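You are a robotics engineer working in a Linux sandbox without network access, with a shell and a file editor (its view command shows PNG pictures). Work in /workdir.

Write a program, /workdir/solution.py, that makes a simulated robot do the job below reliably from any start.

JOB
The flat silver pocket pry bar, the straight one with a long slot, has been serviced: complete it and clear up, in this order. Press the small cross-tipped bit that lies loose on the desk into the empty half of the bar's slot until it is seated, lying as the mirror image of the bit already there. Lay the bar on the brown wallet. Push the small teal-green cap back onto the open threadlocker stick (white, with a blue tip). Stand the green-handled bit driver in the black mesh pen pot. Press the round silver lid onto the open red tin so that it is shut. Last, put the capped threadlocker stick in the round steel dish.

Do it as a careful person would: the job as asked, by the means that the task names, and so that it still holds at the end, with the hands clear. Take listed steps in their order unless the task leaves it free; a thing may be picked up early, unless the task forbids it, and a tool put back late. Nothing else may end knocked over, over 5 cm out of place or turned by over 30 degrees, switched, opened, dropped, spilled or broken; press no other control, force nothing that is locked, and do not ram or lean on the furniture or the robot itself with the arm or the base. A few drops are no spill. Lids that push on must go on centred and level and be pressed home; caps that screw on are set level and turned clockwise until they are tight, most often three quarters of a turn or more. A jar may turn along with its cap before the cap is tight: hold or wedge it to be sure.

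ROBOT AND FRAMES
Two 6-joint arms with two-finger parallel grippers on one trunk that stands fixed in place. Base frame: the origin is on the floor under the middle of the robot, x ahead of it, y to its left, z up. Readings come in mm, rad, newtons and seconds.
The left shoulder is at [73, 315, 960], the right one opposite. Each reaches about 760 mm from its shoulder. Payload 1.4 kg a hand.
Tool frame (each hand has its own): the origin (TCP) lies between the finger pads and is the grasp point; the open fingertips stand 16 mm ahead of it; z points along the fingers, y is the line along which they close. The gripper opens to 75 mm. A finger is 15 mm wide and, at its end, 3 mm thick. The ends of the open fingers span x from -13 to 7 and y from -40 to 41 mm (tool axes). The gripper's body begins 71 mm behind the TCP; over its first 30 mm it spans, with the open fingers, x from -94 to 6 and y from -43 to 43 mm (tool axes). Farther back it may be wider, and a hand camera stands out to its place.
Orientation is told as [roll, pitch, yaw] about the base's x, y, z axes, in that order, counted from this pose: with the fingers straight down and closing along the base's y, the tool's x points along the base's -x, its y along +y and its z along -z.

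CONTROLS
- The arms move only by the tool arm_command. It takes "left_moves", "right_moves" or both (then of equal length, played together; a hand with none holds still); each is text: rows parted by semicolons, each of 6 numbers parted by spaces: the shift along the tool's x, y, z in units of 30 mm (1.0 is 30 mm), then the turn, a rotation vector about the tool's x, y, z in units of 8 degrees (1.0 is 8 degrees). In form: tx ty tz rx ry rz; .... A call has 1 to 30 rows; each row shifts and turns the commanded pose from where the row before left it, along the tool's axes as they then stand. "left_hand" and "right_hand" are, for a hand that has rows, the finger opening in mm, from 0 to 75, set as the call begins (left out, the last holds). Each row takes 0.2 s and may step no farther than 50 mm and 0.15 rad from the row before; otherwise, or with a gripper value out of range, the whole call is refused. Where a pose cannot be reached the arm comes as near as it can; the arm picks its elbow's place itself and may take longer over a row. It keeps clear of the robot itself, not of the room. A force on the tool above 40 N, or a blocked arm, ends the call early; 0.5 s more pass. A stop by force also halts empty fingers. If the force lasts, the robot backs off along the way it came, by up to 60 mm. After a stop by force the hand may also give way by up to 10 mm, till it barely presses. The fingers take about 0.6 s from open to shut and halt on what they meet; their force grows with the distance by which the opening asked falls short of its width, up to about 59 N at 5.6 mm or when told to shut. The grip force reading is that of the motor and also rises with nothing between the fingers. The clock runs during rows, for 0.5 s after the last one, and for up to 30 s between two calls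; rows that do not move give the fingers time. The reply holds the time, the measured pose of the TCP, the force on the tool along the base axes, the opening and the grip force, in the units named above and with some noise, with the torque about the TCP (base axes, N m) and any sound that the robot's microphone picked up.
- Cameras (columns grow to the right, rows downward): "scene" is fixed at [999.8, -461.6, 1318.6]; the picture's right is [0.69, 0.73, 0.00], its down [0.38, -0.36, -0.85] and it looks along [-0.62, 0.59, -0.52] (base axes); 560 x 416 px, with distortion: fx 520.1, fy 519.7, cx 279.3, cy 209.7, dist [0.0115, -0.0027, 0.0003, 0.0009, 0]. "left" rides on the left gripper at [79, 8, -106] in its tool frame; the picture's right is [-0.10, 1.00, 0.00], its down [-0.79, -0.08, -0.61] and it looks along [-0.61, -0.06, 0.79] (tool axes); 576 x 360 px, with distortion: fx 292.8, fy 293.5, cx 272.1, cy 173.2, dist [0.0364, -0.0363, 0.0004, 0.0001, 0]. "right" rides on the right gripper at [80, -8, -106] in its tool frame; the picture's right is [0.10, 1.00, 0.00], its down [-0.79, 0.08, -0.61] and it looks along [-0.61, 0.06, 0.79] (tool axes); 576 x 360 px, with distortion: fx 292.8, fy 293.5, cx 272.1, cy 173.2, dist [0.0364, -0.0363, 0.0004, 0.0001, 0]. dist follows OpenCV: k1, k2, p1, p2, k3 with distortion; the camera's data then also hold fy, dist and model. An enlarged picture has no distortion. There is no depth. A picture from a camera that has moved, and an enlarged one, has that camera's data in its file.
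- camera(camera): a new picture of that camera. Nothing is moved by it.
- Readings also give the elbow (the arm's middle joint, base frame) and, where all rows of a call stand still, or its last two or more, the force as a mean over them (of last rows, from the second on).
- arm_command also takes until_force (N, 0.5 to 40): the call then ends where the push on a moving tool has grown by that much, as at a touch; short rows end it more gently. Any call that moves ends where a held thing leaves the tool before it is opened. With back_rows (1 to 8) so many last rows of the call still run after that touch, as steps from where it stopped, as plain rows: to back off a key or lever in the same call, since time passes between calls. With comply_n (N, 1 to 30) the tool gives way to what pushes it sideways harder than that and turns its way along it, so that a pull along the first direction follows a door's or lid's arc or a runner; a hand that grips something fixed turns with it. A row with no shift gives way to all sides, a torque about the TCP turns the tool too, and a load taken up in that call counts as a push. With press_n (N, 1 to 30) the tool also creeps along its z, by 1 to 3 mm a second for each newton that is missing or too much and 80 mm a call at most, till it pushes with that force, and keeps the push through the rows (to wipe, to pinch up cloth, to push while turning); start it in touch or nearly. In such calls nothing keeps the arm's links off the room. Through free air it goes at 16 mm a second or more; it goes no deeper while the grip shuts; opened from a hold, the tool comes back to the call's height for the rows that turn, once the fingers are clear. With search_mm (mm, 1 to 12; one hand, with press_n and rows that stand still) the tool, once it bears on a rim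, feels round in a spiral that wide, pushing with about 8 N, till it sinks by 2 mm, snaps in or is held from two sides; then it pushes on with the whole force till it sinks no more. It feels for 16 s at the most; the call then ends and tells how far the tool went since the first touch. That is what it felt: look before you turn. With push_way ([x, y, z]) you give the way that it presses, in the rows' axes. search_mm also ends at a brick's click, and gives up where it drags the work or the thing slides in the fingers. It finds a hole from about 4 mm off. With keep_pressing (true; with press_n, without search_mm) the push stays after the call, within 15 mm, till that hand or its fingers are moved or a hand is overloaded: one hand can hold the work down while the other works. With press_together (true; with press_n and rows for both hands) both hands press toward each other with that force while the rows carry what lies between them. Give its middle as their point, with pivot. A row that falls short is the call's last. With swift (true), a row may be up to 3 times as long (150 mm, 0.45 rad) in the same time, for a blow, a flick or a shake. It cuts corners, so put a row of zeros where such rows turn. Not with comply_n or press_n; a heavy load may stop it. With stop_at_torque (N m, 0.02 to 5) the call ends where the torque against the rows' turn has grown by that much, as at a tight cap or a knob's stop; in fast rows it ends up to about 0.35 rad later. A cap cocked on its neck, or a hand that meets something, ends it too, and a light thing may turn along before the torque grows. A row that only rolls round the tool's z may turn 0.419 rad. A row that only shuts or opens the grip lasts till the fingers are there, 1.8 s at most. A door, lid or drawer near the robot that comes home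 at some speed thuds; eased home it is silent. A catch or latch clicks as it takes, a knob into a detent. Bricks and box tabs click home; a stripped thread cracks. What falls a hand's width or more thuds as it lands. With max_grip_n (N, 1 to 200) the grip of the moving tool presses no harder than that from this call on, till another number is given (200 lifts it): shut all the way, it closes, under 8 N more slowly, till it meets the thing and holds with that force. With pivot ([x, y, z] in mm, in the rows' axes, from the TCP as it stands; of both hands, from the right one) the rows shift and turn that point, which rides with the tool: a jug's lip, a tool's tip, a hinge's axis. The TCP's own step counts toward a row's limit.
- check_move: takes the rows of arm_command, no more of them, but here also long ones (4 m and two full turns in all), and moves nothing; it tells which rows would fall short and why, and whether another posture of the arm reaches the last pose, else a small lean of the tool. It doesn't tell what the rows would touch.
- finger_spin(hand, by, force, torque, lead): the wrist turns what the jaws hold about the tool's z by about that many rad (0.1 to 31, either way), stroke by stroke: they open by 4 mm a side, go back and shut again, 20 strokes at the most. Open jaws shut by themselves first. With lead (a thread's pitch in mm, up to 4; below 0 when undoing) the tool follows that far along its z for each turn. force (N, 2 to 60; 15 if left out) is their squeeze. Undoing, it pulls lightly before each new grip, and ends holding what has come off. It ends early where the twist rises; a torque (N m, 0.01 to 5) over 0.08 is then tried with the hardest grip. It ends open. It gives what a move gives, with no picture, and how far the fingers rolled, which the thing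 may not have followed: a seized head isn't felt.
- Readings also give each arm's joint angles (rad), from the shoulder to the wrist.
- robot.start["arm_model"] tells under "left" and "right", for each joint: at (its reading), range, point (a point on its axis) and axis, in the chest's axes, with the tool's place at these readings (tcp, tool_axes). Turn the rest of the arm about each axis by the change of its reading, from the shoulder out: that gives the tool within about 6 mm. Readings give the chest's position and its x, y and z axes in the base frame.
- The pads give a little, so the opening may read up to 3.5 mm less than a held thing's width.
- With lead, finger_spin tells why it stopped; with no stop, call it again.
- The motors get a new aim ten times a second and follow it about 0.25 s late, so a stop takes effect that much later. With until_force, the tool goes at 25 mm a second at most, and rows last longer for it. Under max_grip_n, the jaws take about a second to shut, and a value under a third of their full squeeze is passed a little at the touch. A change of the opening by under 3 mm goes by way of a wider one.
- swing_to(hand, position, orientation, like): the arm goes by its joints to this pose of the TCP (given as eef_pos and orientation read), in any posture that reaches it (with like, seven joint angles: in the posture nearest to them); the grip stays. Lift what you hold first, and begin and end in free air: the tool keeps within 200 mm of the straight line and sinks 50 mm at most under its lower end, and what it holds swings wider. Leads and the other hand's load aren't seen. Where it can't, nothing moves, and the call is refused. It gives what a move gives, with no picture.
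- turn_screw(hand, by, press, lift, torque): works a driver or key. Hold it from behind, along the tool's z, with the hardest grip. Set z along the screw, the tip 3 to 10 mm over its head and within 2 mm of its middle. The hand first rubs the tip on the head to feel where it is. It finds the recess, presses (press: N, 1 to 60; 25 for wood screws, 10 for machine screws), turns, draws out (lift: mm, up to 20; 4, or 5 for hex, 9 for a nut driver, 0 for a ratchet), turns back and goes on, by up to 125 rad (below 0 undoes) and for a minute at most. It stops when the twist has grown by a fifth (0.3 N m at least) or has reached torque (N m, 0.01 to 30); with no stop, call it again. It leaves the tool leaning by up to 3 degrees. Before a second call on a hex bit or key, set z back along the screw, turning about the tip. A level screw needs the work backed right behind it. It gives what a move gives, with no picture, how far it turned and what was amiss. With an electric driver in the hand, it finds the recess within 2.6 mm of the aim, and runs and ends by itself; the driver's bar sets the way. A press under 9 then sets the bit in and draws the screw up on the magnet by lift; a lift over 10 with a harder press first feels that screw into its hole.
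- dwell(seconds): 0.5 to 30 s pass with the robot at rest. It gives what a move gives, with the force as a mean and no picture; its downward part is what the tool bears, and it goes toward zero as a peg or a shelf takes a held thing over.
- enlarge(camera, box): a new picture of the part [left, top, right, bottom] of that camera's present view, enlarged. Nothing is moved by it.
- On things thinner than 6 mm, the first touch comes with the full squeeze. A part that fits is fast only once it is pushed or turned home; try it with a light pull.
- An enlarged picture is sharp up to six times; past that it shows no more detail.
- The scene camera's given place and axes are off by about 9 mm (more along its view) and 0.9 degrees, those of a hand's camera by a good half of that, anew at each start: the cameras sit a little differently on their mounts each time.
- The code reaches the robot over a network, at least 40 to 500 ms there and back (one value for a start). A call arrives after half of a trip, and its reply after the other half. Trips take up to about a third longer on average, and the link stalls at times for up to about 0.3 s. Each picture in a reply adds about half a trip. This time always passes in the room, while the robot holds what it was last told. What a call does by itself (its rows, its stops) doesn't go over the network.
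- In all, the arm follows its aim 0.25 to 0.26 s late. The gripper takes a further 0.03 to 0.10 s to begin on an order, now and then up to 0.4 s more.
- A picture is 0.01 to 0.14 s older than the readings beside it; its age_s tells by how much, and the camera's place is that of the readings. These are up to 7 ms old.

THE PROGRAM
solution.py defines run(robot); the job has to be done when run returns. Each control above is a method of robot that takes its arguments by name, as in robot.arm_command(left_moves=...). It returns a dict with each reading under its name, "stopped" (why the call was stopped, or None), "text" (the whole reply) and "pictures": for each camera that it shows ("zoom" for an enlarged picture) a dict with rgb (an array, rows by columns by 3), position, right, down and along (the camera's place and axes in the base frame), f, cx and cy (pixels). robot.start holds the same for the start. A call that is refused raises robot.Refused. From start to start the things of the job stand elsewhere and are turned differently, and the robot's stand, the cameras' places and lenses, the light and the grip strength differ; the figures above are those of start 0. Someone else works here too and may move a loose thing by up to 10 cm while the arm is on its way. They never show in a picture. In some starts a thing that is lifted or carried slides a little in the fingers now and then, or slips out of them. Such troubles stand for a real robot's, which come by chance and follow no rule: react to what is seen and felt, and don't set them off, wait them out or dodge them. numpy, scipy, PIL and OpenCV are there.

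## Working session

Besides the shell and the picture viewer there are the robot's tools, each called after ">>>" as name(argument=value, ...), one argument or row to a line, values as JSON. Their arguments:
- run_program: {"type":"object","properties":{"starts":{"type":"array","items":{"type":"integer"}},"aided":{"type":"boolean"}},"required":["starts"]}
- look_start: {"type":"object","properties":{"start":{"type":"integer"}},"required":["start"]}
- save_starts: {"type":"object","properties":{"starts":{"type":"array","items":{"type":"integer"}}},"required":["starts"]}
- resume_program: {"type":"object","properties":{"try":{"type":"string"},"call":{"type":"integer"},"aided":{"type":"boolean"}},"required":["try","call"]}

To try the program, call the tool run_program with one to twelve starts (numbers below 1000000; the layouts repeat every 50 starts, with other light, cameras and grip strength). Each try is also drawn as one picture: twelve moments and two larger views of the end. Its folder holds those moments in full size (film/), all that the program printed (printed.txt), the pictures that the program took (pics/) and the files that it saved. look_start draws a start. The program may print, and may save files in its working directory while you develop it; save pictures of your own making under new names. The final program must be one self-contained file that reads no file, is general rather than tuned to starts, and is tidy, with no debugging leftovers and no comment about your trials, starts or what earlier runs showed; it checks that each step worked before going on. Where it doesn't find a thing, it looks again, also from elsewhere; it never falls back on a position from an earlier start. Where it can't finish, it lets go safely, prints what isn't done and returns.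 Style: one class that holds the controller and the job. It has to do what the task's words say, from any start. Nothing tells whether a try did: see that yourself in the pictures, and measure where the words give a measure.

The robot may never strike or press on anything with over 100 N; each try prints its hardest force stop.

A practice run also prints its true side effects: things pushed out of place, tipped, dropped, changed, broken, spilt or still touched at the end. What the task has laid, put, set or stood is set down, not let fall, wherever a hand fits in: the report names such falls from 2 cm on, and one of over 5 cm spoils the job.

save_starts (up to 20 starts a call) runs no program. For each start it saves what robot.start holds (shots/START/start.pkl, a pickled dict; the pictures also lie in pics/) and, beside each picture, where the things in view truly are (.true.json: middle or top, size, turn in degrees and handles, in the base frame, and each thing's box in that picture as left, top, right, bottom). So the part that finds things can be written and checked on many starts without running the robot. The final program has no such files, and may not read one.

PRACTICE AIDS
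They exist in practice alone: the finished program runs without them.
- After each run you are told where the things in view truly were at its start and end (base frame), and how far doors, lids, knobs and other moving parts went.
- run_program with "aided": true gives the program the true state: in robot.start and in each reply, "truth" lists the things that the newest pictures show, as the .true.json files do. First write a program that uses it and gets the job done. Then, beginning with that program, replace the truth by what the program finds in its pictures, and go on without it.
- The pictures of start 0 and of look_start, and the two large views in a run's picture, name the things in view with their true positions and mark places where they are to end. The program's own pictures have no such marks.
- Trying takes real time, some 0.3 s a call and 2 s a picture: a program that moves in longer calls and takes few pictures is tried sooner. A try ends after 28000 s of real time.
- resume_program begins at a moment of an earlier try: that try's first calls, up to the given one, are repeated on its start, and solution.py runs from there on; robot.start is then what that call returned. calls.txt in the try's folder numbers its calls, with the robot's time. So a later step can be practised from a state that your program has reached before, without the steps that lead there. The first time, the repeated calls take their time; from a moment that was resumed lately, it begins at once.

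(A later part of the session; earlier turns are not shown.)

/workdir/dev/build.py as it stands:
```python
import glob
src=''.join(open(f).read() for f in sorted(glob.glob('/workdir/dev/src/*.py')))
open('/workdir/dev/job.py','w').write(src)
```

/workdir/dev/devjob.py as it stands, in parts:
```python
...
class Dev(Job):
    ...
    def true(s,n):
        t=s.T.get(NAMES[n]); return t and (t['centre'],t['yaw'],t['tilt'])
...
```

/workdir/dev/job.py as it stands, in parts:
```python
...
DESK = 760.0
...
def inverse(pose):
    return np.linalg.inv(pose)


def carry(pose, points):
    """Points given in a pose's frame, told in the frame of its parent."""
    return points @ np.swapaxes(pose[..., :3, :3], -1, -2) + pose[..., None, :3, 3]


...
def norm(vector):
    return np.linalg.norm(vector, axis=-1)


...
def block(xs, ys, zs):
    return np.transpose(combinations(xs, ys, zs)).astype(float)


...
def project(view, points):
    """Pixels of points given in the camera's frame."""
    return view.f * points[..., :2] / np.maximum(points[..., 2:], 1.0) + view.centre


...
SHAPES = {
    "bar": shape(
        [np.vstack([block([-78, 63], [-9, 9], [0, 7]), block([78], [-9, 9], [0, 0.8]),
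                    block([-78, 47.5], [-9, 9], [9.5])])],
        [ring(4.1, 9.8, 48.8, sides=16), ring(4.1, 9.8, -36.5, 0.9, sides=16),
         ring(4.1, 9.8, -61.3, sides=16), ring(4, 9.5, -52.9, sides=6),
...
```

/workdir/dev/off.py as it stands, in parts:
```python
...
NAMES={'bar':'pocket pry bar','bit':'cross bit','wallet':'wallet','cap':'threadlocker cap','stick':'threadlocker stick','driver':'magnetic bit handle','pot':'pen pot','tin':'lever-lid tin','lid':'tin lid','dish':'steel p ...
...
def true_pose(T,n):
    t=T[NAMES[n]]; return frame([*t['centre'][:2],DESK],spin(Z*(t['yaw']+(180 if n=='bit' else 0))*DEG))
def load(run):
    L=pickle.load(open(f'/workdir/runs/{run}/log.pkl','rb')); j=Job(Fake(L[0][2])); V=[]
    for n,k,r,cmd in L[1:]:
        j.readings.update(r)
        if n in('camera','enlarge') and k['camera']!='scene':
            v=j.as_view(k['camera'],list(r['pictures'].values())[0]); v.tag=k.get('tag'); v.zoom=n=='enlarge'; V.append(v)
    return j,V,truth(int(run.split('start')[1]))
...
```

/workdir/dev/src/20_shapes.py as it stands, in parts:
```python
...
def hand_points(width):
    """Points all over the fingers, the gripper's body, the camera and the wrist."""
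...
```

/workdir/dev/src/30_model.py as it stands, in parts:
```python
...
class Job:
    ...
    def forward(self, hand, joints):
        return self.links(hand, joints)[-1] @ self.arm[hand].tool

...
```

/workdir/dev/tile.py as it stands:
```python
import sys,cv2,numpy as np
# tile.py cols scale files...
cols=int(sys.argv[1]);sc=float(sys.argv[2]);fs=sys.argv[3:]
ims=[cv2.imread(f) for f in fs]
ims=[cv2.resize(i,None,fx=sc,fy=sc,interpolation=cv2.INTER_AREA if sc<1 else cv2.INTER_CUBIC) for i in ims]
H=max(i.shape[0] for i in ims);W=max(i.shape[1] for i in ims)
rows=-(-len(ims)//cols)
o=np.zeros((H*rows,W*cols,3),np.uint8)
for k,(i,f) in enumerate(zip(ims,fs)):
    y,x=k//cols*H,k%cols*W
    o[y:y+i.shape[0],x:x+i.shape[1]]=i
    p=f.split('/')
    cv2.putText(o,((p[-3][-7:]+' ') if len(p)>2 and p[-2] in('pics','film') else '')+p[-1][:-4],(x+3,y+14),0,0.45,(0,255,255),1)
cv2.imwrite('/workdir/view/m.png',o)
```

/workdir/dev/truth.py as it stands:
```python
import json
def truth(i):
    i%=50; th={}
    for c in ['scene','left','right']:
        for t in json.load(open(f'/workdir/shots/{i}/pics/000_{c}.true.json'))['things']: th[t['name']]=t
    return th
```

>>> run_program(
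  starts=[0,2,3,4,6,7,9,11,16,22,23,34],
  aided=true,
)

```text
start 0: the program ran to its end; ended at 39 s after 22 calls; force stops 0; side effects: none; picture: runs/011_start0/film.png
truly, at the start (base frame, mm): pocket pry bar middle [530.0, 460.0, 764.0], turned -47.0 degrees; wallet middle [559.0, 301.0, 769.0], turned 126.0 degrees; threadlocker stick middle [561.0, -23.0, 794.0], turned -52.0 degrees; magnetic bit handle middle [425.0, -75.0, 771.0], turned 25.0 degrees; pen pot middle [684.0, -133.0, 809.0], turned -46.0 degrees; lever-lid tin middle [384.0, 211.0, 789.0], turned -51.0 degrees; steel parts dish middle [691.0, 145.0, 781.0], turned 147.0 degrees; vernier calliper middle [124.0, 693.0, 763.0], turned -45.0 degrees; calliper slide middle [99.0, 734.0, 764.0], slid to -0.0 (shut 0.0, open 100.0); pry bar cover plate middle [522.0, 468.0, 768.0], turned -47.0 degrees; flat bit middle [523.0, 468.0, 766.0], turned -47.0 degrees; polishing cloth middle [353.0, 892.0, 761.0]; cross bit middle [459.0, 332.0, 763.0], turned -45.0 degrees; bunch of keys middle [629.0, 615.0, 763.0], turned -15.0 degrees; kitchen scale middle [109.0, 964.0, 769.0], turned -43.0 degrees; tin lid middle [276.0, 177.0, 764.0], turned -45.0 degrees
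truly, at the end (base frame, mm): pocket pry bar middle [530.0, 460.0, 764.0], turned -47.0 degrees; wallet middle [559.0, 301.0, 769.0], turned 126.0 degrees; threadlocker stick middle [561.0, -23.0, 794.0], turned -52.0 degrees; magnetic bit handle middle [425.0, -75.0, 771.0], turned 25.0 degrees; pen pot middle [684.0, -133.0, 809.0], turned -46.0 degrees; lever-lid tin middle [384.0, 211.0, 789.0], turned -51.0 degrees; steel parts dish middle [691.0, 145.0, 781.0], turned 147.0 degrees; pry bar cover plate middle [522.0, 468.0, 768.0], turned -47.0 degrees; flat bit middle [523.0, 468.0, 766.0], turned -47.0 degrees; cross bit middle [459.0, 332.0, 763.0], turned -45.0 degrees; bunch of keys middle [629.0, 615.0, 763.0], turned -15.0 degrees; vernier calliper middle [124.0, 693.0, 763.0], turned -45.0 degrees; tin lid middle [276.0, 177.0, 764.0], turned -45.0 degrees; calliper slide middle [99.0, 734.0, 764.0], slid to -0.0 (shut 0.0, open 100.0); coin middle [686.0, 693.0, 761.0], turned -45.0 degrees; wristwatch middle [743.0, 474.0, 765.0], turned -48.0 degrees
truly, parts that move: calliper slide slides from 0 (shut) to 100 (open) mm: -0 at the start, -0 to -0 on the way, -0 at the end

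start 2: the program ran to its end; ended at 38 s after 22 calls; force stops 0; side effects: none; picture: runs/011_start2/film.png
truly, at the start (base frame, mm): pocket pry bar middle [618.0, 250.0, 764.0], turned -92.0 degrees; wallet middle [487.0, 106.0, 769.0], turned -87.0 degrees; threadlocker stick middle [393.0, 24.0, 794.0], turned -92.0 degrees; magnetic bit handle middle [232.0, 65.0, 771.0], turned -80.0 degrees; pen pot middle [339.0, -214.0, 809.0], turned -104.0 degrees; lever-lid tin middle [352.0, 125.0, 789.0], turned 130.0 degrees; steel parts dish middle [609.0, -93.0, 781.0], turned 95.0 degrees; tin lid middle [320.0, 230.0, 764.0], turned -90.0 degrees; left cross screw middle [526.0, -314.0, 777.0], turned -84.0 degrees; right cross screw middle [529.0, -338.0, 777.0], turned -84.0 degrees; cross bit middle [477.0, 210.0, 763.0], turned -90.0 degrees; screw test block middle [530.0, -350.0, 770.0], turned -84.0 degrees; threadlocker cap middle [397.0, -100.0, 772.0], turned -90.0 degrees; pry bar cover plate middle [618.0, 262.0, 768.0], turned -92.0 degrees; flat bit middle [618.0, 261.0, 766.0], turned -92.0 degrees; marker pen middle [590.0, -450.0, 769.0], turned 2.0 degrees
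truly, at the end (base frame, mm): pocket pry bar middle [618.0, 250.0, 764.0], turned -92.0 degrees; wallet middle [487.0, 106.0, 769.0], turned -87.0 degrees; threadlocker stick middle [393.0, 24.0, 794.0], turned -92.0 degrees; magnetic bit handle middle [232.0, 65.0, 771.0], turned -80.0 degrees; pen pot middle [339.0, -214.0, 809.0], turned -104.0 degrees; lever-lid tin middle [352.0, 125.0, 789.0], turned 130.0 degrees; steel parts dish middle [609.0, -93.0, 781.0], turned 95.0 degrees; right slotted screw middle [534.0, -386.0, 777.0], turned -84.0 degrees; left slotted screw middle [531.0, -362.0, 777.0], turned -84.0 degrees; screw test block middle [530.0, -350.0, 770.0], turned -84.0 degrees; right cross screw middle [529.0, -338.0, 777.0], turned -84.0 degrees; pencil middle [580.0, -485.0, 764.0], turned -4.0 degrees; left cross screw middle [526.0, -314.0, 777.0], turned -84.0 degrees; marker pen middle [590.0, -450.0, 769.0], turned 2.0 degrees; vernier calliper middle [495.0, 702.0, 763.0], turned -90.0 degrees; calliper slide middle [507.0, 749.0, 764.0], slid to -0.0 (shut 0.0, open 100.0)
truly, parts that move: calliper slide slides from 0 (shut) to 100 (open) mm: -0 at the start, -0 to -0 on the way, -0 at the end

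start 3: the program ran to its end; ended at 48 s after 22 calls; force stops 0; side effects: none; picture: runs/011_start3/film.png
truly, at the start (base frame, mm): pocket pry bar middle [482.0, 340.0, 764.0], turned -47.0 degrees; wallet middle [536.0, 168.0, 769.0], turned -133.0 degrees; threadlocker stick middle [562.0, -121.0, 794.0], turned -33.0 degrees; magnetic bit handle middle [466.0, -68.0, 771.0], turned -24.0 degrees; pen pot middle [718.0, -148.0, 809.0], turned -175.0 degrees; lever-lid tin middle [357.0, 12.0, 789.0], turned -128.0 degrees; steel parts dish middle [664.0, 42.0, 781.0], turned 165.0 degrees; pry bar cover plate middle [473.0, 349.0, 768.0], turned -47.0 degrees; flat bit middle [474.0, 348.0, 766.0], turned -47.0 degrees; socket-end screw middle [440.0, 385.0, 767.0], turned -47.0 degrees; cross bit middle [411.0, 213.0, 763.0], turned -45.0 degrees; tip-end screw middle [515.0, 304.0, 767.0], turned -47.0 degrees; tin lid middle [346.0, 177.0, 764.0], turned -45.0 degrees; threadlocker cap middle [573.0, -63.0, 772.0], turned -45.0 degrees
truly, at the end (base frame, mm): pocket pry bar middle [482.0, 340.0, 764.0], turned -47.0 degrees; wallet middle [536.0, 168.0, 769.0], turned -133.0 degrees; threadlocker stick middle [562.0, -121.0, 794.0], turned -33.0 degrees; magnetic bit handle middle [466.0, -68.0, 771.0], turned -24.0 degrees; pen pot middle [718.0, -148.0, 809.0], turned -175.0 degrees; lever-lid tin middle [357.0, 12.0, 789.0], turned -128.0 degrees; steel parts dish middle [664.0, 42.0, 781.0], turned 165.0 degrees; pry bar cover plate middle [473.0, 349.0, 768.0], turned -47.0 degrees; flat bit middle [474.0, 348.0, 766.0], turned -47.0 degrees; tip-end screw middle [515.0, 304.0, 767.0], turned -47.0 degrees;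 vernier calliper middle [76.0, 574.0, 763.0], turned -45.0 degrees; cross bit middle [411.0, 213.0, 763.0], turned -45.0 degrees; calliper slide middle [51.0, 616.0, 764.0], slid to -0.0 (shut 0.0, open 100.0); tin lid middle [346.0, 177.0, 764.0], turned -45.0 degrees; polishing cloth middle [424.0, 892.0, 761.0]
truly, parts that move: calliper slide slides from 0 (shut) to 100 (open) mm: -0 at the start, -0 to -0 on the way, -0 at the end

start 4: the program ran to its end; ended at 40 s after 22 calls; force stops 0; side effects: none; picture: runs/011_start4/film.png
truly, at the start (base frame, mm): pocket pry bar middle [541.0, 400.0, 764.0], turned -47.0 degrees; wallet middle [564.0, 233.0, 769.0], turned 58.0 degrees; threadlocker stick middle [571.0, 12.0, 794.0], turned -28.0 degrees; magnetic bit handle middle [423.0, -30.0, 771.0], turned -159.0 degrees; pen pot middle [751.0, -151.0, 809.0], turned -26.0 degrees; lever-lid tin middle [468.0, 83.0, 789.0], turned 130.0 degrees; steel parts dish middle [705.0, 110.0, 781.0], turned -125.0 degrees; vernier calliper middle [135.0, 632.0, 763.0], turned -45.0 degrees; calliper slide middle [110.0, 674.0, 764.0], slid to -0.0 (shut 0.0, open 100.0); pry bar cover plate middle [533.0, 408.0, 768.0], turned -47.0 degrees; flat bit middle [533.0, 408.0, 766.0], turned -47.0 degrees; polishing cloth middle [388.0, 857.0, 761.0]; cross bit middle [470.0, 272.0, 763.0], turned -45.0 degrees; kitchen scale middle [120.0, 904.0, 769.0], turned -43.0 degrees; threadlocker cap middle [632.0, -4.0, 772.0], turned -45.0 degrees; bunch of keys middle [665.0, 580.0, 763.0], turned -15.0 degrees
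truly, at the end (base frame, mm): pocket pry bar middle [541.0, 400.0, 764.0], turned -47.0 degrees; wallet middle [564.0, 233.0, 769.0], turned 58.0 degrees; threadlocker stick middle [571.0, 12.0, 794.0], turned -28.0 degrees; magnetic bit handle middle [423.0, -30.0, 771.0], turned -159.0 degrees; pen pot middle [751.0, -151.0, 809.0], turned -26.0 degrees; lever-lid tin middle [468.0, 83.0, 789.0], turned 130.0 degrees; steel parts dish middle [705.0, 110.0, 781.0], turned -125.0 degrees; pry bar cover plate middle [533.0, 408.0, 768.0], turned -47.0 degrees; flat bit middle [533.0, 408.0, 766.0], turned -47.0 degrees; tip-end screw middle [574.0, 364.0, 767.0], turned -47.0 degrees; cross bit middle [470.0, 272.0, 763.0], turned -45.0 degrees; vernier calliper middle [135.0, 632.0, 763.0], turned -45.0 degrees; calliper slide middle [110.0, 674.0, 764.0], slid to -0.0 (shut 0.0, open 100.0); polishing cloth middle [388.0, 857.0, 761.0]; tin lid middle [311.0, 141.0, 764.0], turned -45.0 degrees
truly, parts that move: calliper slide slides from 0 (shut) to 100 (open) mm: -0 at the start, -0 to -0 on the way, -0 at the end

start 6: the program ran to its end; ended at 43 s after 22 calls; force stops 0; side effects: none; picture: runs/011_start6/film.png
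truly, at the start (base frame, mm): pocket pry bar middle [601.0, 300.0, 764.0], turned -92.0 degrees; wallet middle [524.0, 115.0, 769.0], turned -126.0 degrees; threadlocker stick middle [402.0, -15.0, 794.0], turned -95.0 degrees; magnetic bit handle middle [258.0, 53.0, 771.0], turned -68.0 degrees; pen pot middle [441.0, -260.0, 809.0], turned 34.0 degrees; lever-lid tin middle [378.0, 83.0, 789.0], turned 71.0 degrees; steel parts dish middle [543.0, -81.0, 781.0], turned -15.0 degrees; tin lid middle [370.0, 280.0, 764.0], turned -90.0 degrees; cross bit middle [461.0, 260.0, 763.0], turned -90.0 degrees; right cross screw middle [579.0, -288.0, 777.0], turned -84.0 degrees; left cross screw middle [576.0, -264.0, 777.0], turned -84.0 degrees; left slotted screw middle [581.0, -312.0, 777.0], turned -84.0 degrees; screw test block middle [580.0, -300.0, 770.0], turned -84.0 degrees; right slotted screw middle [584.0, -336.0, 777.0], turned -84.0 degrees; pry bar cover plate middle [601.0, 312.0, 768.0], turned -92.0 degrees; flat bit middle [601.0, 311.0, 766.0], turned -92.0 degrees
truly, at the end (base frame, mm): pocket pry bar middle [601.0, 300.0, 764.0], turned -92.0 degrees; wallet middle [524.0, 115.0, 769.0], turned -126.0 degrees; threadlocker stick middle [402.0, -15.0, 794.0], turned -95.0 degrees; magnetic bit handle middle [258.0, 53.0, 771.0], turned -68.0 degrees; pen pot middle [441.0, -260.0, 809.0], turned 34.0 degrees; lever-lid tin middle [378.0, 83.0, 789.0], turned 71.0 degrees; steel parts dish middle [543.0, -81.0, 781.0], turned -15.0 degrees; tin lid middle [370.0, 280.0, 764.0], turned -90.0 degrees; cross bit middle [461.0, 260.0, 763.0], turned -90.0 degrees; right slotted screw middle [584.0, -336.0, 777.0], turned -84.0 degrees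; left slotted screw middle [581.0, -312.0, 777.0], turned -84.0 degrees; pencil middle [630.0, -435.0, 764.0], turned -4.0 degrees; screw test block middle [580.0, -300.0, 770.0], turned -84.0 degrees; right cross screw middle [579.0, -288.0, 777.0], turned -84.0 degrees; marker pen middle [640.0, -400.0, 769.0], turned 2.0 degrees; pry bar cover plate middle [601.0, 312.0, 768.0], turned -92.0 degrees
truly, parts that move: calliper slide slides from 0 (shut) to 100 (open) mm: -0 at the start, -0 to -0 on the way, -0 at the end

start 7: the program ran to its end; ended at 41 s after 22 calls; force stops 0; side effects: none; picture: runs/011_start7/film.png
truly, at the start (base frame, mm): pocket pry bar middle [616.0, 200.0, 764.0], turned -92.0 degrees; wallet middle [531.0, 51.0, 769.0], turned -176.0 degrees; threadlocker stick middle [410.0, -95.0, 794.0], turned -37.0 degrees; magnetic bit handle middle [291.0, -55.0, 771.0], turned -21.0 degrees; pen pot middle [457.0, -246.0, 809.0], turned -43.0 degrees; lever-lid tin middle [304.0, 75.0, 789.0], turned -21.0 degrees; steel parts dish middle [632.0, -136.0, 781.0], turned 123.0 degrees; tin lid middle [370.0, 180.0, 764.0], turned -90.0 degrees; threadlocker cap middle [396.0, -150.0, 772.0], turned -90.0 degrees; cross bit middle [476.0, 160.0, 763.0], turned -90.0 degrees; left cross screw middle [576.0, -364.0, 777.0], turned -84.0 degrees; right cross screw middle [579.0, -388.0, 777.0], turned -84.0 degrees; screw test block middle [580.0, -400.0, 770.0], turned -84.0 degrees; left slotted screw middle [581.0, -412.0, 777.0], turned -84.0 degrees; pry bar cover plate middle [616.0, 212.0, 768.0], turned -92.0 degrees; flat bit middle [616.0, 211.0, 766.0], turned -92.0 degrees
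truly, at the end (base frame, mm): pocket pry bar middle [616.0, 200.0, 764.0], turned -92.0 degrees; wallet middle [531.0, 51.0, 769.0], turned -176.0 degrees; threadlocker stick middle [410.0, -95.0, 794.0], turned -37.0 degrees; magnetic bit handle middle [291.0, -55.0, 771.0], turned -21.0 degrees; pen pot middle [457.0, -246.0, 809.0], turned -43.0 degrees; lever-lid tin middle [304.0, 75.0, 789.0], turned -21.0 degrees; steel parts dish middle [632.0, -136.0, 781.0], turned 123.0 degrees; right slotted screw middle [584.0, -436.0, 777.0], turned -84.0 degrees; left slotted screw middle [581.0, -412.0, 777.0], turned -84.0 degrees; vernier calliper middle [494.0, 652.0, 763.0], turned -90.0 degrees; right cross screw middle [579.0, -388.0, 777.0], turned -84.0 degrees; screw test block middle [580.0, -400.0, 770.0], turned -84.0 degrees; left cross screw middle [576.0, -364.0, 777.0], turned -84.0 degrees; calliper slide middle [506.0, 699.0, 764.0], slid to -0.0 (shut 0.0, open 100.0); pencil middle [630.0, -535.0, 764.0], turned -4.0 degrees; marker pen middle [640.0, -500.0, 769.0], turned 2.0 degrees
truly, parts that move: calliper slide slides from 0 (shut) to 100 (open) mm: -0 at the start, -0 to -0 on the way, -0 at the end; kitchen scale tare button slides from 0 (shut) to 2 (open) mm: -0 at the start, -0 to -0 on the way, -0 at the end

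start 9: the program ran to its end; ended at 43 s after 22 calls; force stops 0; side effects: none; picture: runs/011_start9/film.png
truly, at the start (base frame, mm): pocket pry bar middle [460.0, 248.0, 764.0], turned -47.0 degrees; wallet middle [610.0, 153.0, 769.0], turned 25.0 degrees; threadlocker stick middle [470.0, -36.0, 794.0], turned -49.0 degrees; magnetic bit handle middle [434.0, -178.0, 771.0], turned 160.0 degrees; pen pot middle [602.0, -230.0, 809.0], turned 65.0 degrees; lever-lid tin middle [380.0, -25.0, 789.0], turned 68.0 degrees; steel parts dish middle [711.0, -25.0, 781.0], turned -148.0 degrees; socket-end screw middle [419.0, 293.0, 767.0], turned -47.0 degrees; notch screw middle [436.0, 275.0, 767.0], turned -47.0 degrees; pry bar cover plate middle [452.0, 257.0, 768.0], turned -47.0 degrees; flat bit middle [453.0, 256.0, 766.0], turned -47.0 degrees; cross bit middle [390.0, 121.0, 763.0], turned -45.0 degrees; threadlocker cap middle [552.0, -155.0, 772.0], turned -45.0 degrees; tin lid middle [311.0, 71.0, 764.0], turned -45.0 degrees; bunch of keys middle [665.0, 509.0, 763.0], turned -15.0 degrees; wristwatch middle [778.0, 368.0, 765.0], turned -48.0 degrees
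truly, at the end (base frame, mm): pocket pry bar middle [460.0, 248.0, 764.0], turned -47.0 degrees; wallet middle [610.0, 153.0, 769.0], turned 25.0 degrees; threadlocker stick middle [470.0, -36.0, 794.0], turned -49.0 degrees; magnetic bit handle middle [434.0, -178.0, 771.0], turned 160.0 degrees; pen pot middle [602.0, -230.0, 809.0], turned 65.0 degrees; lever-lid tin middle [380.0, -25.0, 789.0], turned 68.0 degrees; steel parts dish middle [711.0, -25.0, 781.0], turned -148.0 degrees; socket-end screw middle [419.0, 293.0, 767.0], turned -47.0 degrees; notch screw middle [436.0, 275.0, 767.0], turned -47.0 degrees; pry bar cover plate middle [452.0, 257.0, 768.0], turned -47.0 degrees; flat bit middle [453.0, 256.0, 766.0], turned -47.0 degrees; polishing cloth middle [388.0, 786.0, 761.0]; tip-end screw middle [494.0, 212.0, 767.0], turned -47.0 degrees; bunch of keys middle [665.0, 509.0, 763.0], turned -15.0 degrees; cross bit middle [390.0, 121.0, 763.0], turned -45.0 degrees; coin middle [721.0, 587.0, 761.0], turned -45.0 degrees

start 11: the program ran to its end; ended at 38 s after 22 calls; force stops 0; side effects: none; picture: runs/011_start11/film.png
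truly, at the start (base frame, mm): pocket pry bar middle [453.0, 383.0, 764.0], turned -47.0 degrees; wallet middle [618.0, 293.0, 769.0], turned 18.0 degrees; threadlocker stick middle [540.0, -114.0, 794.0], turned -152.0 degrees; magnetic bit handle middle [338.0, -49.0, 771.0], turned 136.0 degrees; pen pot middle [578.0, -220.0, 809.0], turned 80.0 degrees; lever-lid tin middle [401.0, 28.0, 789.0], turned 57.0 degrees; steel parts dish middle [670.0, 42.0, 781.0], turned 145.0 degrees; cross bit middle [383.0, 255.0, 763.0], turned -45.0 degrees; tip-end screw middle [486.0, 347.0, 767.0], turned -47.0 degrees; pry bar cover plate middle [445.0, 391.0, 768.0], turned -47.0 degrees; flat bit middle [446.0, 391.0, 766.0], turned -47.0 degrees; notch screw middle [429.0, 410.0, 767.0], turned -47.0 degrees; socket-end screw middle [412.0, 427.0, 767.0], turned -47.0 degrees; tin lid middle [240.0, 141.0, 764.0], turned -45.0 degrees; threadlocker cap middle [545.0, -21.0, 772.0], turned -45.0 degrees; bunch of keys middle [594.0, 580.0, 763.0], turned -15.0 degrees
truly, at the end (base frame, mm): pocket pry bar middle [453.0, 383.0, 764.0], turned -47.0 degrees; wallet middle [618.0, 293.0, 769.0], turned 18.0 degrees; threadlocker stick middle [540.0, -114.0, 794.0], turned -152.0 degrees; magnetic bit handle middle [338.0, -49.0, 771.0], turned 136.0 degrees; pen pot middle [578.0, -220.0, 809.0], turned 80.0 degrees; lever-lid tin middle [401.0, 28.0, 789.0], turned 57.0 degrees; steel parts dish middle [670.0, 42.0, 781.0], turned 145.0 degrees; pry bar cover plate middle [445.0, 391.0, 768.0], turned -47.0 degrees; tip-end screw middle [486.0, 347.0, 767.0], turned -47.0 degrees; cross bit middle [383.0, 255.0, 763.0], turned -45.0 degrees; bunch of keys middle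 [594.0, 580.0, 763.0], turned -15.0 degrees; vernier calliper middle [48.0, 616.0, 763.0], turned -45.0 degrees; coin middle [651.0, 658.0, 761.0], turned -45.0 degrees; coin middle [672.0, 622.0, 761.0], turned -45.0 degrees; calliper slide middle [23.0, 658.0, 764.0], slid to -0.0 (shut 0.0, open 100.0); polishing cloth middle [318.0, 857.0, 761.0]
truly, parts that move: calliper slide slides from 0 (shut) to 100 (open) mm: -0 at the start, -0 to -0 on the way, -0 at the end

start 16: the program ran to its end; ended at 41 s after 22 calls; force stops 0; side effects: none; picture: runs/011_start16/film.png
truly, at the start (base frame, mm): pocket pry bar middle [502.0, 361.0, 764.0], turned -47.0 degrees; wallet middle [671.0, 302.0, 769.0], turned 16.0 degrees; threadlocker stick middle [452.0, -39.0, 794.0], turned -162.0 degrees; magnetic bit handle middle [495.0, -137.0, 771.0], turned -116.0 degrees; pen pot middle [585.0, -197.0, 809.0], turned 81.0 degrees; lever-lid tin middle [480.0, 49.0, 789.0], turned -172.0 degrees; steel parts dish middle [699.0, 59.0, 781.0], turned -130.0 degrees; vernier calliper middle [97.0, 594.0, 763.0], turned -45.0 degrees; calliper slide middle [72.0, 636.0, 764.0], slid to -0.0 (shut 0.0, open 100.0); polishing cloth middle [353.0, 821.0, 761.0]; pry bar cover plate middle [494.0, 369.0, 768.0], turned -47.0 degrees; flat bit middle [495.0, 369.0, 766.0], turned -47.0 degrees; threadlocker cap middle [594.0, -42.0, 772.0], turned -45.0 degrees; bunch of keys middle [629.0, 544.0, 763.0], turned -15.0 degrees; kitchen scale middle [81.0, 866.0, 769.0], turned -43.0 degrees; cross bit middle [431.0, 233.0, 763.0], turned -45.0 degrees
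truly, at the end (base frame, mm): pocket pry bar middle [502.0, 361.0, 764.0], turned -47.0 degrees; wallet middle [671.0, 302.0, 769.0], turned 16.0 degrees; threadlocker stick middle [452.0, -39.0, 794.0], turned -162.0 degrees; magnetic bit handle middle [495.0, -137.0, 771.0], turned -116.0 degrees; pen pot middle [585.0, -197.0, 809.0], turned 81.0 degrees; lever-lid tin middle [480.0, 49.0, 789.0], turned -172.0 degrees; steel parts dish middle [699.0, 59.0, 781.0], turned -130.0 degrees; pry bar cover plate middle [494.0, 369.0, 768.0], turned -47.0 degrees; flat bit middle [495.0, 369.0, 766.0], turned -47.0 degrees; tip-end screw middle [535.0, 325.0, 767.0], turned -47.0 degrees; vernier calliper middle [97.0, 594.0, 763.0], turned -45.0 degrees; bunch of keys middle [629.0, 544.0, 763.0], turned -15.0 degrees; cross bit middle [431.0, 233.0, 763.0], turned -45.0 degrees; calliper slide middle [72.0, 636.0, 764.0], slid to -0.0 (shut 0.0, open 100.0); polishing cloth middle [353.0, 821.0, 761.0]; coin middle [686.0, 622.0, 761.0], turned -45.0 degrees
truly, parts that move: calliper slide slides from 0 (shut) to 100 (open) mm: -0 at the start, -0 to -0 on the way, -0 at the end

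start 22: the program ran to its end; ended at 38 s after 22 calls; force stops 0; side effects: none; picture: runs/011_start22/film.png
truly, at the start (base frame, mm): pocket pry bar middle [577.0, 200.0, 764.0], turned -92.0 degrees; wallet middle [548.0, 35.0, 769.0], turned -150.0 degrees; threadlocker stick middle [385.0, -100.0, 794.0], turned -60.0 degrees; magnetic bit handle middle [262.0, -79.0, 771.0], turned -87.0 degrees; pen pot middle [408.0, -259.0, 809.0], turned -122.0 degrees; lever-lid tin middle [258.0, 94.0, 789.0], turned 0.0 degrees; steel parts dish middle [602.0, -157.0, 781.0], turned -112.0 degrees; tin lid middle [370.0, 180.0, 764.0], turned -90.0 degrees; threadlocker cap middle [356.0, -150.0, 772.0], turned -90.0 degrees; cross bit middle [436.0, 160.0, 763.0], turned -90.0 degrees; left cross screw middle [576.0, -364.0, 777.0], turned -84.0 degrees; pry bar cover plate middle [577.0, 212.0, 768.0], turned -92.0 degrees; flat bit middle [577.0, 211.0, 766.0], turned -92.0 degrees; screw test block middle [580.0, -400.0, 770.0], turned -84.0 degrees; marker pen middle [640.0, -500.0, 769.0], turned 2.0 degrees; pencil middle [630.0, -535.0, 764.0], turned -4.0 degrees
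truly, at the end (base frame, mm): pocket pry bar middle [577.0, 200.0, 764.0], turned -92.0 degrees; wallet middle [548.0, 35.0, 769.0], turned -150.0 degrees; threadlocker stick middle [385.0, -100.0, 794.0], turned -60.0 degrees; magnetic bit handle middle [262.0, -79.0, 771.0], turned -87.0 degrees; pen pot middle [408.0, -259.0, 809.0], turned -122.0 degrees; lever-lid tin middle [258.0, 94.0, 789.0], turned 0.0 degrees; steel parts dish middle [602.0, -157.0, 781.0], turned -112.0 degrees; right slotted screw middle [584.0, -436.0, 777.0], turned -84.0 degrees; left slotted screw middle [581.0, -412.0, 777.0], turned -84.0 degrees; right cross screw middle [579.0, -388.0, 777.0], turned -84.0 degrees; screw test block middle [580.0, -400.0, 770.0], turned -84.0 degrees; left cross screw middle [576.0, -364.0, 777.0], turned -84.0 degrees; pencil middle [630.0, -535.0, 764.0], turned -4.0 degrees; marker pen middle [640.0, -500.0, 769.0], turned 2.0 degrees; tin lid middle [370.0, 180.0, 764.0], turned -90.0 degrees; threadlocker cap middle [356.0, -150.0, 772.0], turned -90.0 degrees
truly, parts that move: calliper slide slides from 0 (shut) to 100 (open) mm: -0 at the start, -0 to -0 on the way, -0 at the end

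start 23: the program ran to its end; ended at 48 s after 22 calls; force stops 0; side effects: none; picture: runs/011_start23/film.png
truly, at the start (base frame, mm): pocket pry bar middle [458.0, 387.0, 764.0], turned -47.0 degrees; wallet middle [465.0, 220.0, 769.0], turned -141.0 degrees; threadlocker stick middle [460.0, 49.0, 794.0], turned -153.0 degrees; magnetic bit handle middle [533.0, -103.0, 771.0], turned -135.0 degrees; pen pot middle [607.0, -154.0, 809.0], turned -107.0 degrees; lever-lid tin middle [356.0, 93.0, 789.0], turned -30.0 degrees; steel parts dish middle [668.0, 105.0, 781.0], turned 55.0 degrees; vernier calliper middle [53.0, 621.0, 763.0], turned -45.0 degrees; pry bar cover plate middle [450.0, 396.0, 768.0], turned -47.0 degrees; flat bit middle [451.0, 396.0, 766.0], turned -47.0 degrees; calliper slide middle [28.0, 663.0, 764.0], slid to -0.0 (shut 0.0, open 100.0); polishing cloth middle [318.0, 857.0, 761.0]; bunch of keys middle [594.0, 580.0, 763.0], turned -15.0 degrees; threadlocker cap middle [550.0, -16.0, 772.0], turned -45.0 degrees; cross bit middle [387.0, 260.0, 763.0], turned -45.0 degrees; kitchen scale middle [37.0, 893.0, 769.0], turned -43.0 degrees
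truly, at the end (base frame, mm): pocket pry bar middle [458.0, 387.0, 764.0], turned -47.0 degrees; wallet middle [465.0, 220.0, 769.0], turned -141.0 degrees; threadlocker stick middle [460.0, 49.0, 794.0], turned -153.0 degrees; magnetic bit handle middle [533.0, -103.0, 771.0], turned -135.0 degrees; pen pot middle [607.0, -154.0, 809.0], turned -107.0 degrees; lever-lid tin middle [356.0, 93.0, 789.0], turned -30.0 degrees; steel parts dish middle [668.0, 105.0, 781.0], turned 55.0 degrees; pry bar cover plate middle [450.0, 396.0, 768.0], turned -47.0 degrees; flat bit middle [451.0, 396.0, 766.0], turned -47.0 degrees; tip-end screw middle [491.0, 352.0, 767.0], turned -47.0 degrees; cross bit middle [387.0, 260.0, 763.0], turned -45.0 degrees; vernier calliper middle [53.0, 621.0, 763.0], turned -45.0 degrees; wristwatch middle [707.0, 438.0, 765.0], turned -48.0 degrees; calliper slide middle [28.0, 663.0, 764.0], slid to -0.0 (shut 0.0, open 100.0)
truly, parts that move: calliper slide slides from 0 (shut) to 100 (open) mm: -0 at the start, -0 to -0 on the way, -0 at the end

start 34: the program ran to its end; ended at 38 s after 22 calls; force stops 0; side effects: none; picture: runs/011_start34/film.png
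truly, at the start (base frame, mm): pocket pry bar middle [595.0, 383.0, 764.0], turned -47.0 degrees; wallet middle [612.0, 218.0, 769.0], turned -38.0 degrees; threadlocker stick middle [598.0, -70.0, 794.0], turned -11.0 degrees; magnetic bit handle middle [525.0, -71.0, 771.0], turned -38.0 degrees; pen pot middle [715.0, -173.0, 809.0], turned 69.0 degrees; lever-lid tin middle [508.0, 78.0, 789.0], turned -29.0 degrees; steel parts dish middle [742.0, 120.0, 781.0], turned -45.0 degrees; vernier calliper middle [189.0, 615.0, 763.0], turned -45.0 degrees; calliper slide middle [164.0, 657.0, 764.0], slid to -0.0 (shut 0.0, open 100.0); polishing cloth middle [424.0, 821.0, 761.0]; pry bar cover plate middle [587.0, 391.0, 768.0], turned -47.0 degrees; kitchen scale middle [173.0, 887.0, 769.0], turned -43.0 degrees; cross bit middle [523.0, 255.0, 763.0], turned -45.0 degrees; bunch of keys middle [700.0, 544.0, 763.0], turned -15.0 degrees; threadlocker cap middle [686.0, -21.0, 772.0], turned -45.0 degrees; tin lid middle [346.0, 106.0, 764.0], turned -45.0 degrees
truly, at the end (base frame, mm): pocket pry bar middle [595.0, 383.0, 764.0], turned -47.0 degrees; wallet middle [612.0, 218.0, 769.0], turned -38.0 degrees; threadlocker stick middle [598.0, -70.0, 794.0], turned -11.0 degrees; magnetic bit handle middle [525.0, -71.0, 771.0], turned -38.0 degrees; pen pot middle [715.0, -173.0, 809.0], turned 69.0 degrees; lever-lid tin middle [508.0, 78.0, 789.0], turned -29.0 degrees; steel parts dish middle [742.0, 120.0, 781.0], turned -45.0 degrees; vernier calliper middle [189.0, 615.0, 763.0], turned -45.0 degrees; pry bar cover plate middle [587.0, 391.0, 768.0], turned -47.0 degrees; calliper slide middle [164.0, 657.0, 764.0], slid to -0.0 (shut 0.0,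 open 100.0); cross bit middle [523.0, 255.0, 763.0], turned -45.0 degrees; polishing cloth middle [424.0, 821.0, 761.0]; bunch of keys middle [700.0, 544.0, 763.0], turned -15.0 degrees; tin lid middle [346.0, 106.0, 764.0], turned -45.0 degrees
truly, parts that move: calliper slide slides from 0 (shut) to 100 (open) mm: -0 at the start, -0 to -0 on the way, -0 at the end
```

```bash
cd /workdir; cat runs/011_start0/out.txt; python dev/tile.py 4 0.75 $(ls runs/011_start0/pics/*.png | grep -v 000_) $(ls runs/011_start22/pics/*.png | grep -v 000_)
```

```text
 12    20 match left f293 fingers sc0.95 q0.98 sh0.55 su2 
 12    20 match left f293 fingers sc0.69 q0.74 sh0.55 su0 
 12    20 match left f293 fingers sc0.81 q0.77 sh0.55 su0 
 12    20 match left f293 fingers sc0.81 q0.77 sh0.55 su1 
 21    35 match right f293 fingers sc0.72 q0.78 sh0.56 su0 
 21    35 match right f293 fingers sc0.78 q0.78 sh0.55 su0 
 21    35 match right f293 fingers sc0.74 q0.69 sh0.55 su0 
 21    35 match right f293 fingers sc0.89 q0.90 sh0.55 su1 
```

View /workdir/view/m.png

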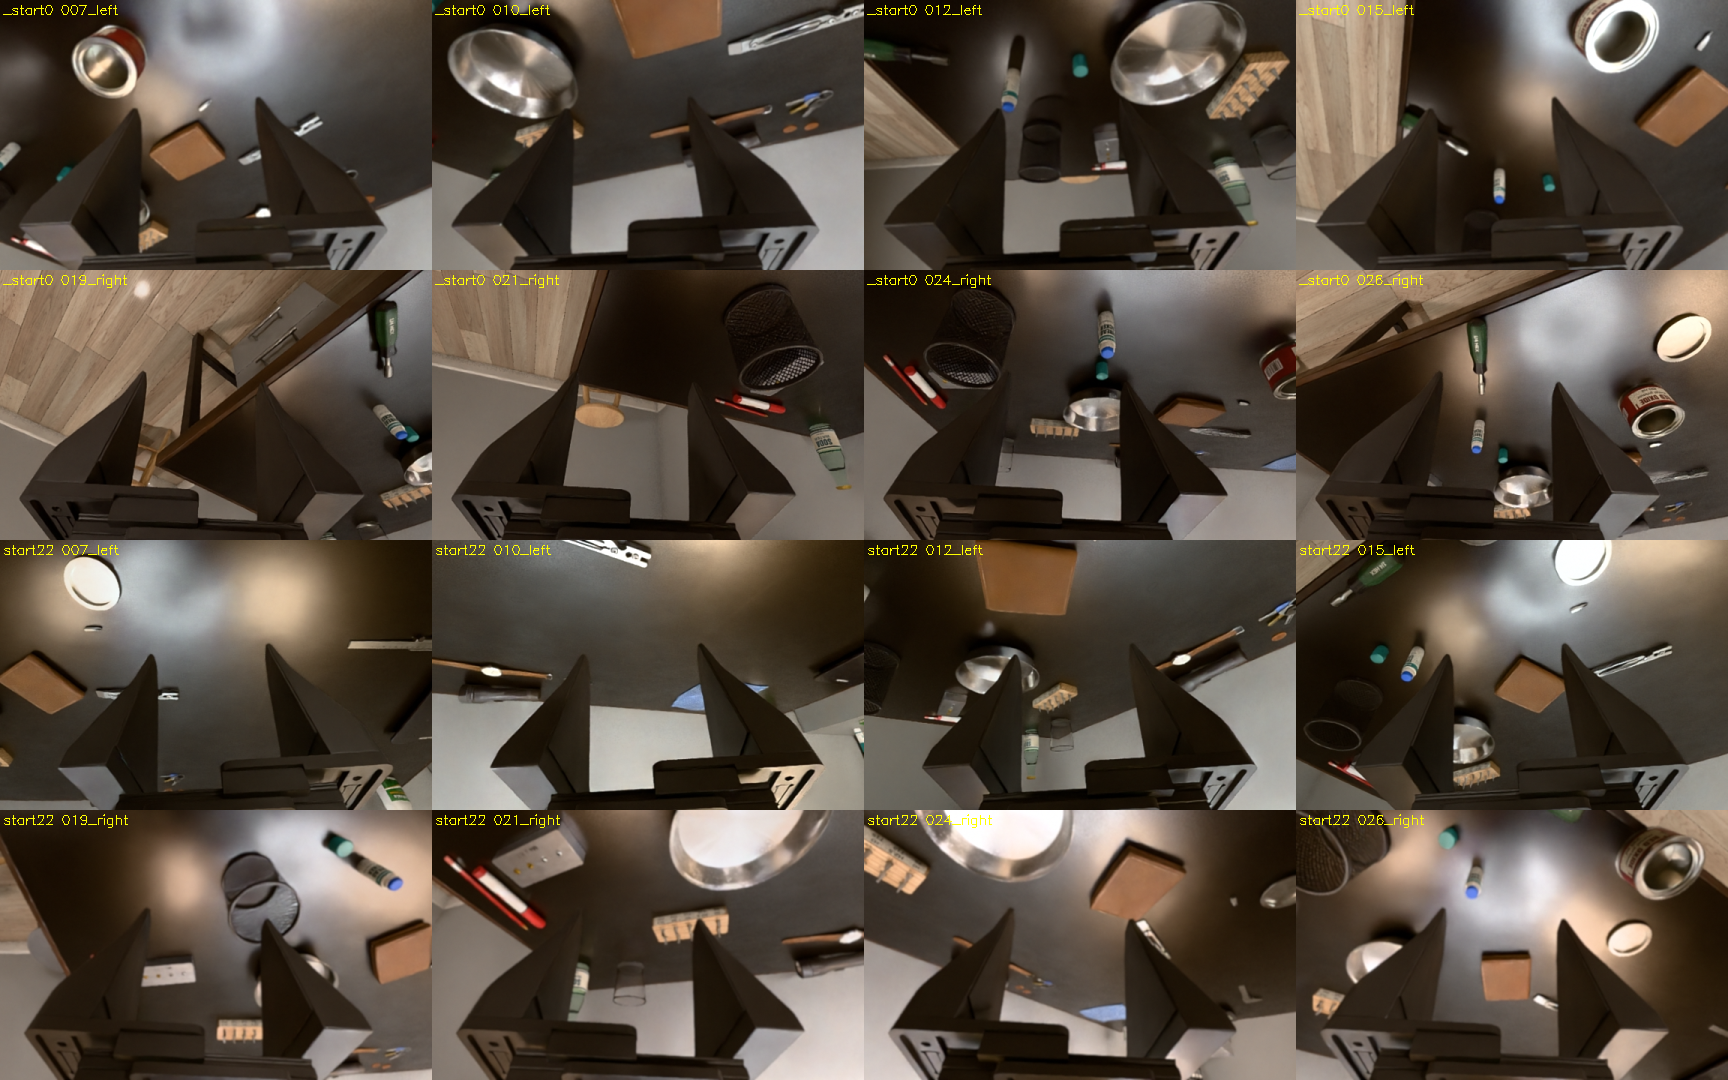

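```bash
cd /workdir/dev; cat > t7.py <<'E'
from off import *
import json,glob
j,V,T=load('005_start5'); j.readings.update(pickle.load(open('/workdir/runs/005_start5/log.pkl','rb'))[0][2])
far={}
for f in glob.glob('/workdir/shots/*/pics/*.true.json'):
    for t in json.load(open(f))['things']: far.setdefault(t['name'],[]).append(t['centre']+[t['foot_top_z'][1]])
for n,c in far.items():
    c=np.array(c); d=np.minimum(norm(c[:,:2]-[60,300]),norm(c[:,:2]-[60,-300]))
    if n not in NAMES.values() and 'bit' not in n and 'screw ' not in n+' '[:0] and d.min()<900: print(n,'top',c[:,3].max(),'nearest',d.min().round())
rng=np.random.default_rng(0)
for h,names in (('left',['bar','bit','bit','wallet','lid','tin']),('right',['cap','stick','driver','pot','dish','tin'])):
    inst=[]
    for s in range(40):
        T=truth(s)
        for n in names:
            if NAMES[n] in T:
                P=true_pose(T,n); P[:2,3]+=rng.normal(0,25,2); f=SHAPES[n]
                inst.append(carry(P,f.middle+f.half*np.r_[block([-1,1],[-1,1],[1])*([.8,.8,1] if f.radius else 1),[[0,0,0],[0,0,-1]]]))
    inst=np.array(inst); arm=j.arm[h]
    Q=np.c_[rng.uniform(-1.1,1.1,60000),rng.uniform(-.8,.9,60000),rng.uniform(.6,2.6,60000),rng.uniform(.8,1.45,60000),rng.uniform(1.1,2.05,60000),rng.uniform(-1.7,1.7,60000)]
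    P=j.forward(h,Q); hp=hand_points(0)
    ok=(carry(P,hp)[...,2].min(1)>DESK+150)&(P[:,0,3]>250)&(P[:,1,3]*arm.side>60)&((P@arm.mount)[:,2,2]<-.55)
    Q,P=Q[ok][:5000],P[ok][:5000]; C=P@arm.mount; W=[]
    for c in C:
        p=carry(inverse(c),inst); u=project(arm.lens,p); 
        hid=(u[...,1]>105)&(abs(u[...,0]-272)<25+(u[...,1]-105)*.62)
        vis=((u[...,0]>20)&(u[...,0]<556)&(u[...,1]>25)&(u[...,1]<250)&~hid&(p[...,2]>50)).all(1)
        d=norm(p[:,4]); cos=(c[2,3]-DESK)/d
        W.append(vis*np.minimum(cos*350/d,1.0))
    W=np.array(W)
    def val(sel,w):
        S=np.sort(np.concatenate([np.broadcast_to(W[sel][:,None],(len(sel),)+w.shape),w[None]]),0)
        return (np.sqrt(S[-1])+0.5*np.sqrt(S[-2])).mean(-1) if len(S)>1 else np.sqrt(S[-1]).mean(-1)
    sel=[]
    for k in range(3): sel.append(val(sel,W).argmax())
    for r in range(6): sel=sel[1:]; sel.append(val(sel,W).argmax())
    S=np.sort(W[sel],0); print(h,len(Q),'seen1',(S[-1]>0).mean(),'seen2',(S[-2]>0).mean(),np.percentile(S[-1],[2,10,50]))
    for k in sel: print(Q[k],P[k][:3,3],C[k][:3,3],C[k][:3,2])
E
python t7.py
```

```text
Traceback (most recent call last):
  File "/workdir/dev/t7.py", line 6, in <module>
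    for t in json.load(open(f))['things']: far.setdefault(t['name'],[]).append(t['centre']+[t['foot_top_z'][1]])
                                                                                            ~^^^^^^^^^^^^^^
KeyError: 'foot_top_z'
```

```bash
cd /workdir/dev; sed -i "s/\[t\['foot_top_z'\]\[1\]\]/[t.get('foot_top_z',[0,0])[1]]/; s/far.setdefault(t\['name'\],\[\]).append(t\['centre'\]/far.setdefault(t['name'],[]).append(t.get('centre',[9999,0,0])/" t7.py; python t7.py
```

```text
pry bar cover plate top 770.0 nearest 344.0
socket-end screw top 772.0 nearest 318.0
tip-end screw top 772.0 nearest 382.0
notch screw top 772.0 nearest 331.0
bunch of keys top 767.0 nearest 603.0
vernier calliper top 767.0 nearest 191.0
calliper slide top 0.0 nearest 320.0
polishing cloth top 0.0 nearest 598.0
kitchen scale top 778.0 nearest 548.0
wristwatch top 771.0 nearest 691.0
left cross screw top 783.0 nearest 466.0
right cross screw top 783.0 nearest 471.0
marker pen top 778.0 nearest 551.0
left slotted screw top 783.0 nearest 521.0
right slotted screw top 783.0 nearest 525.0
coin top 762.0 nearest 704.0
pencil top 768.0 nearest 617.0
left 5000 seen1 0.9191489361702128 seen2 0.7574468085106383 [0.   0.39 0.6 ]
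[ 0.41 -0.33  1.14  1.4   1.91 -1.53] [ 319.73  293.43 1293.41] [ 243.42  369.03 1371.72] [ 0.56 -0.58 -0.59]
[ 0.53 -0.02  1.1   1.42  1.36  1.39] [ 308.71   65.25 1202.92] [ 205.65   65.46 1286.88] [ 0.78  0.02 -0.62]
[0.29 0.27 1.4  1.42 1.49 0.14] [ 348.79  192.51 1009.05] [ 269.78  221.95 1111.82] [ 0.61 -0.22 -0.76]
right 5000 seen1 0.865546218487395 seen2 0.4369747899159664 [0.   0.   0.62]
[ 0.32  0.19  0.93  1.28  1.65 -1.57] [ 480.81 -222.43 1203.17] [ 436.39 -310.41 1292.56] [ 0.32  0.67 -0.66]
[ 0.48  0.26  1.47  1.06  1.86 -0.36] [ 424.81 -177.87 1005.58] [ 333.2  -230.15 1086.69] [ 0.69  0.41 -0.6 ]
[ 0.79  0.35  1.44  1.26  1.92 -0.69] [ 365.37 -110.1   992.34] [ 330.07 -169.87 1105.86] [ 0.26  0.47 -0.84]
```

```bash
cd /workdir/dev; python - <<'E'
s=open('t7.py').read()
a=s.index("    P=j.forward(h,Q)")
s=s[:s.index('far={}')]+s[s.index('rng=np.random'):a]+'''    hp=hand_points(0); lo=np.r_[-1.2,-.8,.6,.8,1.1,-1.6]; hi=np.r_[1.2,.9,2.6,1.45,2.05,1.6]
    def weights(Q):
        P=j.forward(h,Q); C=P@arm.mount; W=np.zeros((len(Q),len(inst)))
        ok=(carry(P,hp)[...,2].min(1)>DESK+150)&(P[:,0,3]>230)&(P[:,1,3]*arm.side>60)&(C[:,2,2]<-.55)&(C[:,2,3]<1290)
        for k in np.flatnonzero(ok):
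            c=C[k]; p=carry(inverse(c),inst); u=project(arm.lens,p)
            m=np.minimum.reduce([u[...,0],576-u[...,0],u[...,1],275-u[...,1],np.maximum(120-u[...,1],(abs(u[...,0]-272)-(u[...,1]-120)*.62)*.85)]).min(1)
            d=norm(p[:,4]); cos=(c[2,3]-DESK)/d
            W[k]=np.clip(m/30,0,1)*(p[...,2].min(1)>50)*np.minimum(cos*350/d,0.9)
        return W
    def val(Ws,w):
        S=np.sort(np.concatenate([np.broadcast_to(Ws[:,None],(len(Ws),)+w.shape),w[None],0*w[None]]),0)
        return (S[-1]**.4+0.6*S[-2]**.4).mean(-1)
    Q=Q[:15000]; W=weights(Q); sel=[]
    for k in range(4): sel.append(val(W[sel],W).argmax())
    for r in range(8): sel=sel[1:]; sel.append(val(W[sel],W).argmax())
    B=Q[sel]; WB=W[sel]
    for r in range(60):
        k=r%4; c=np.clip(B[k]+np.r_[np.zeros((1,6)),rng.normal(0,.12 if r<30 else .05,(150,6))],lo,hi); w=weights(c); i=val(np.delete(WB,k,0),w).argmax(); B[k]=c[i]; WB[k]=w[i]
    S=np.sort(WB,0); print(h,'seen1',(S[-1]>0.1).mean(),'seen2',(S[-2]>0.1).mean(),np.percentile(S[-1],[2,10,50]))
    for q in B[np.argsort(B[:,5])]: P=j.forward(h,q); C=P@arm.mount; print(q,P[:3,3],C[:3,3],C[:3,2])
'''
open('t7.py','w').write(s)
E
python t7.py
```

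```text
left seen1 0.9914893617021276 seen2 0.9361702127659575 [0.31 0.51 0.73]
[ 0.33  0.22  1.57  1.37  1.57 -0.35] [333.18 222.03 983.13] [ 278.88  277.14 1091.23] [ 0.42 -0.43 -0.8 ]
[0.31 0.15 1.65 1.24 1.51 0.44] [333.95 182.4  980.64] [ 246.92  189.58 1080.86] [ 0.67 -0.05 -0.74]
[ 0.74 -0.18  1.27  1.45  1.46  1.36] [ 230.58   61.22 1186.74] [ 125.34   71.76 1267.27] [ 0.8  -0.07 -0.59]
[0.16 0.29 1.03 1.27 1.22 1.51] [ 466.42  132.97 1148.36] [ 384.08  109.52 1250.05] [ 0.62  0.2  -0.76]
right seen1 1.0 seen2 0.9285714285714286 [0.34 0.41 0.63]
[ 0.27  0.41  0.71  1.2   1.5  -1.6 ] [ 548.63 -197.46 1202.02] [ 506.43 -298.78 1277.24] [ 0.3   0.77 -0.56]
[ 0.08  0.12  1.36  1.44  1.49 -1.02] [ 381.31 -298.25 1060.54] [ 333.01 -382.58 1151.43] [ 0.37  0.65 -0.67]
[ 0.61  0.34  1.21  1.45  1.89 -0.08] [ 370.27 -149.34 1039.07] [ 283.07 -185.53 1132.83] [ 0.66  0.28 -0.69]
[0.09 0.51 1.16 1.45 1.25 0.63] [ 418.89 -190.38  999.48] [ 348.73 -192.18 1112.52] [ 0.54  0.   -0.84]
```

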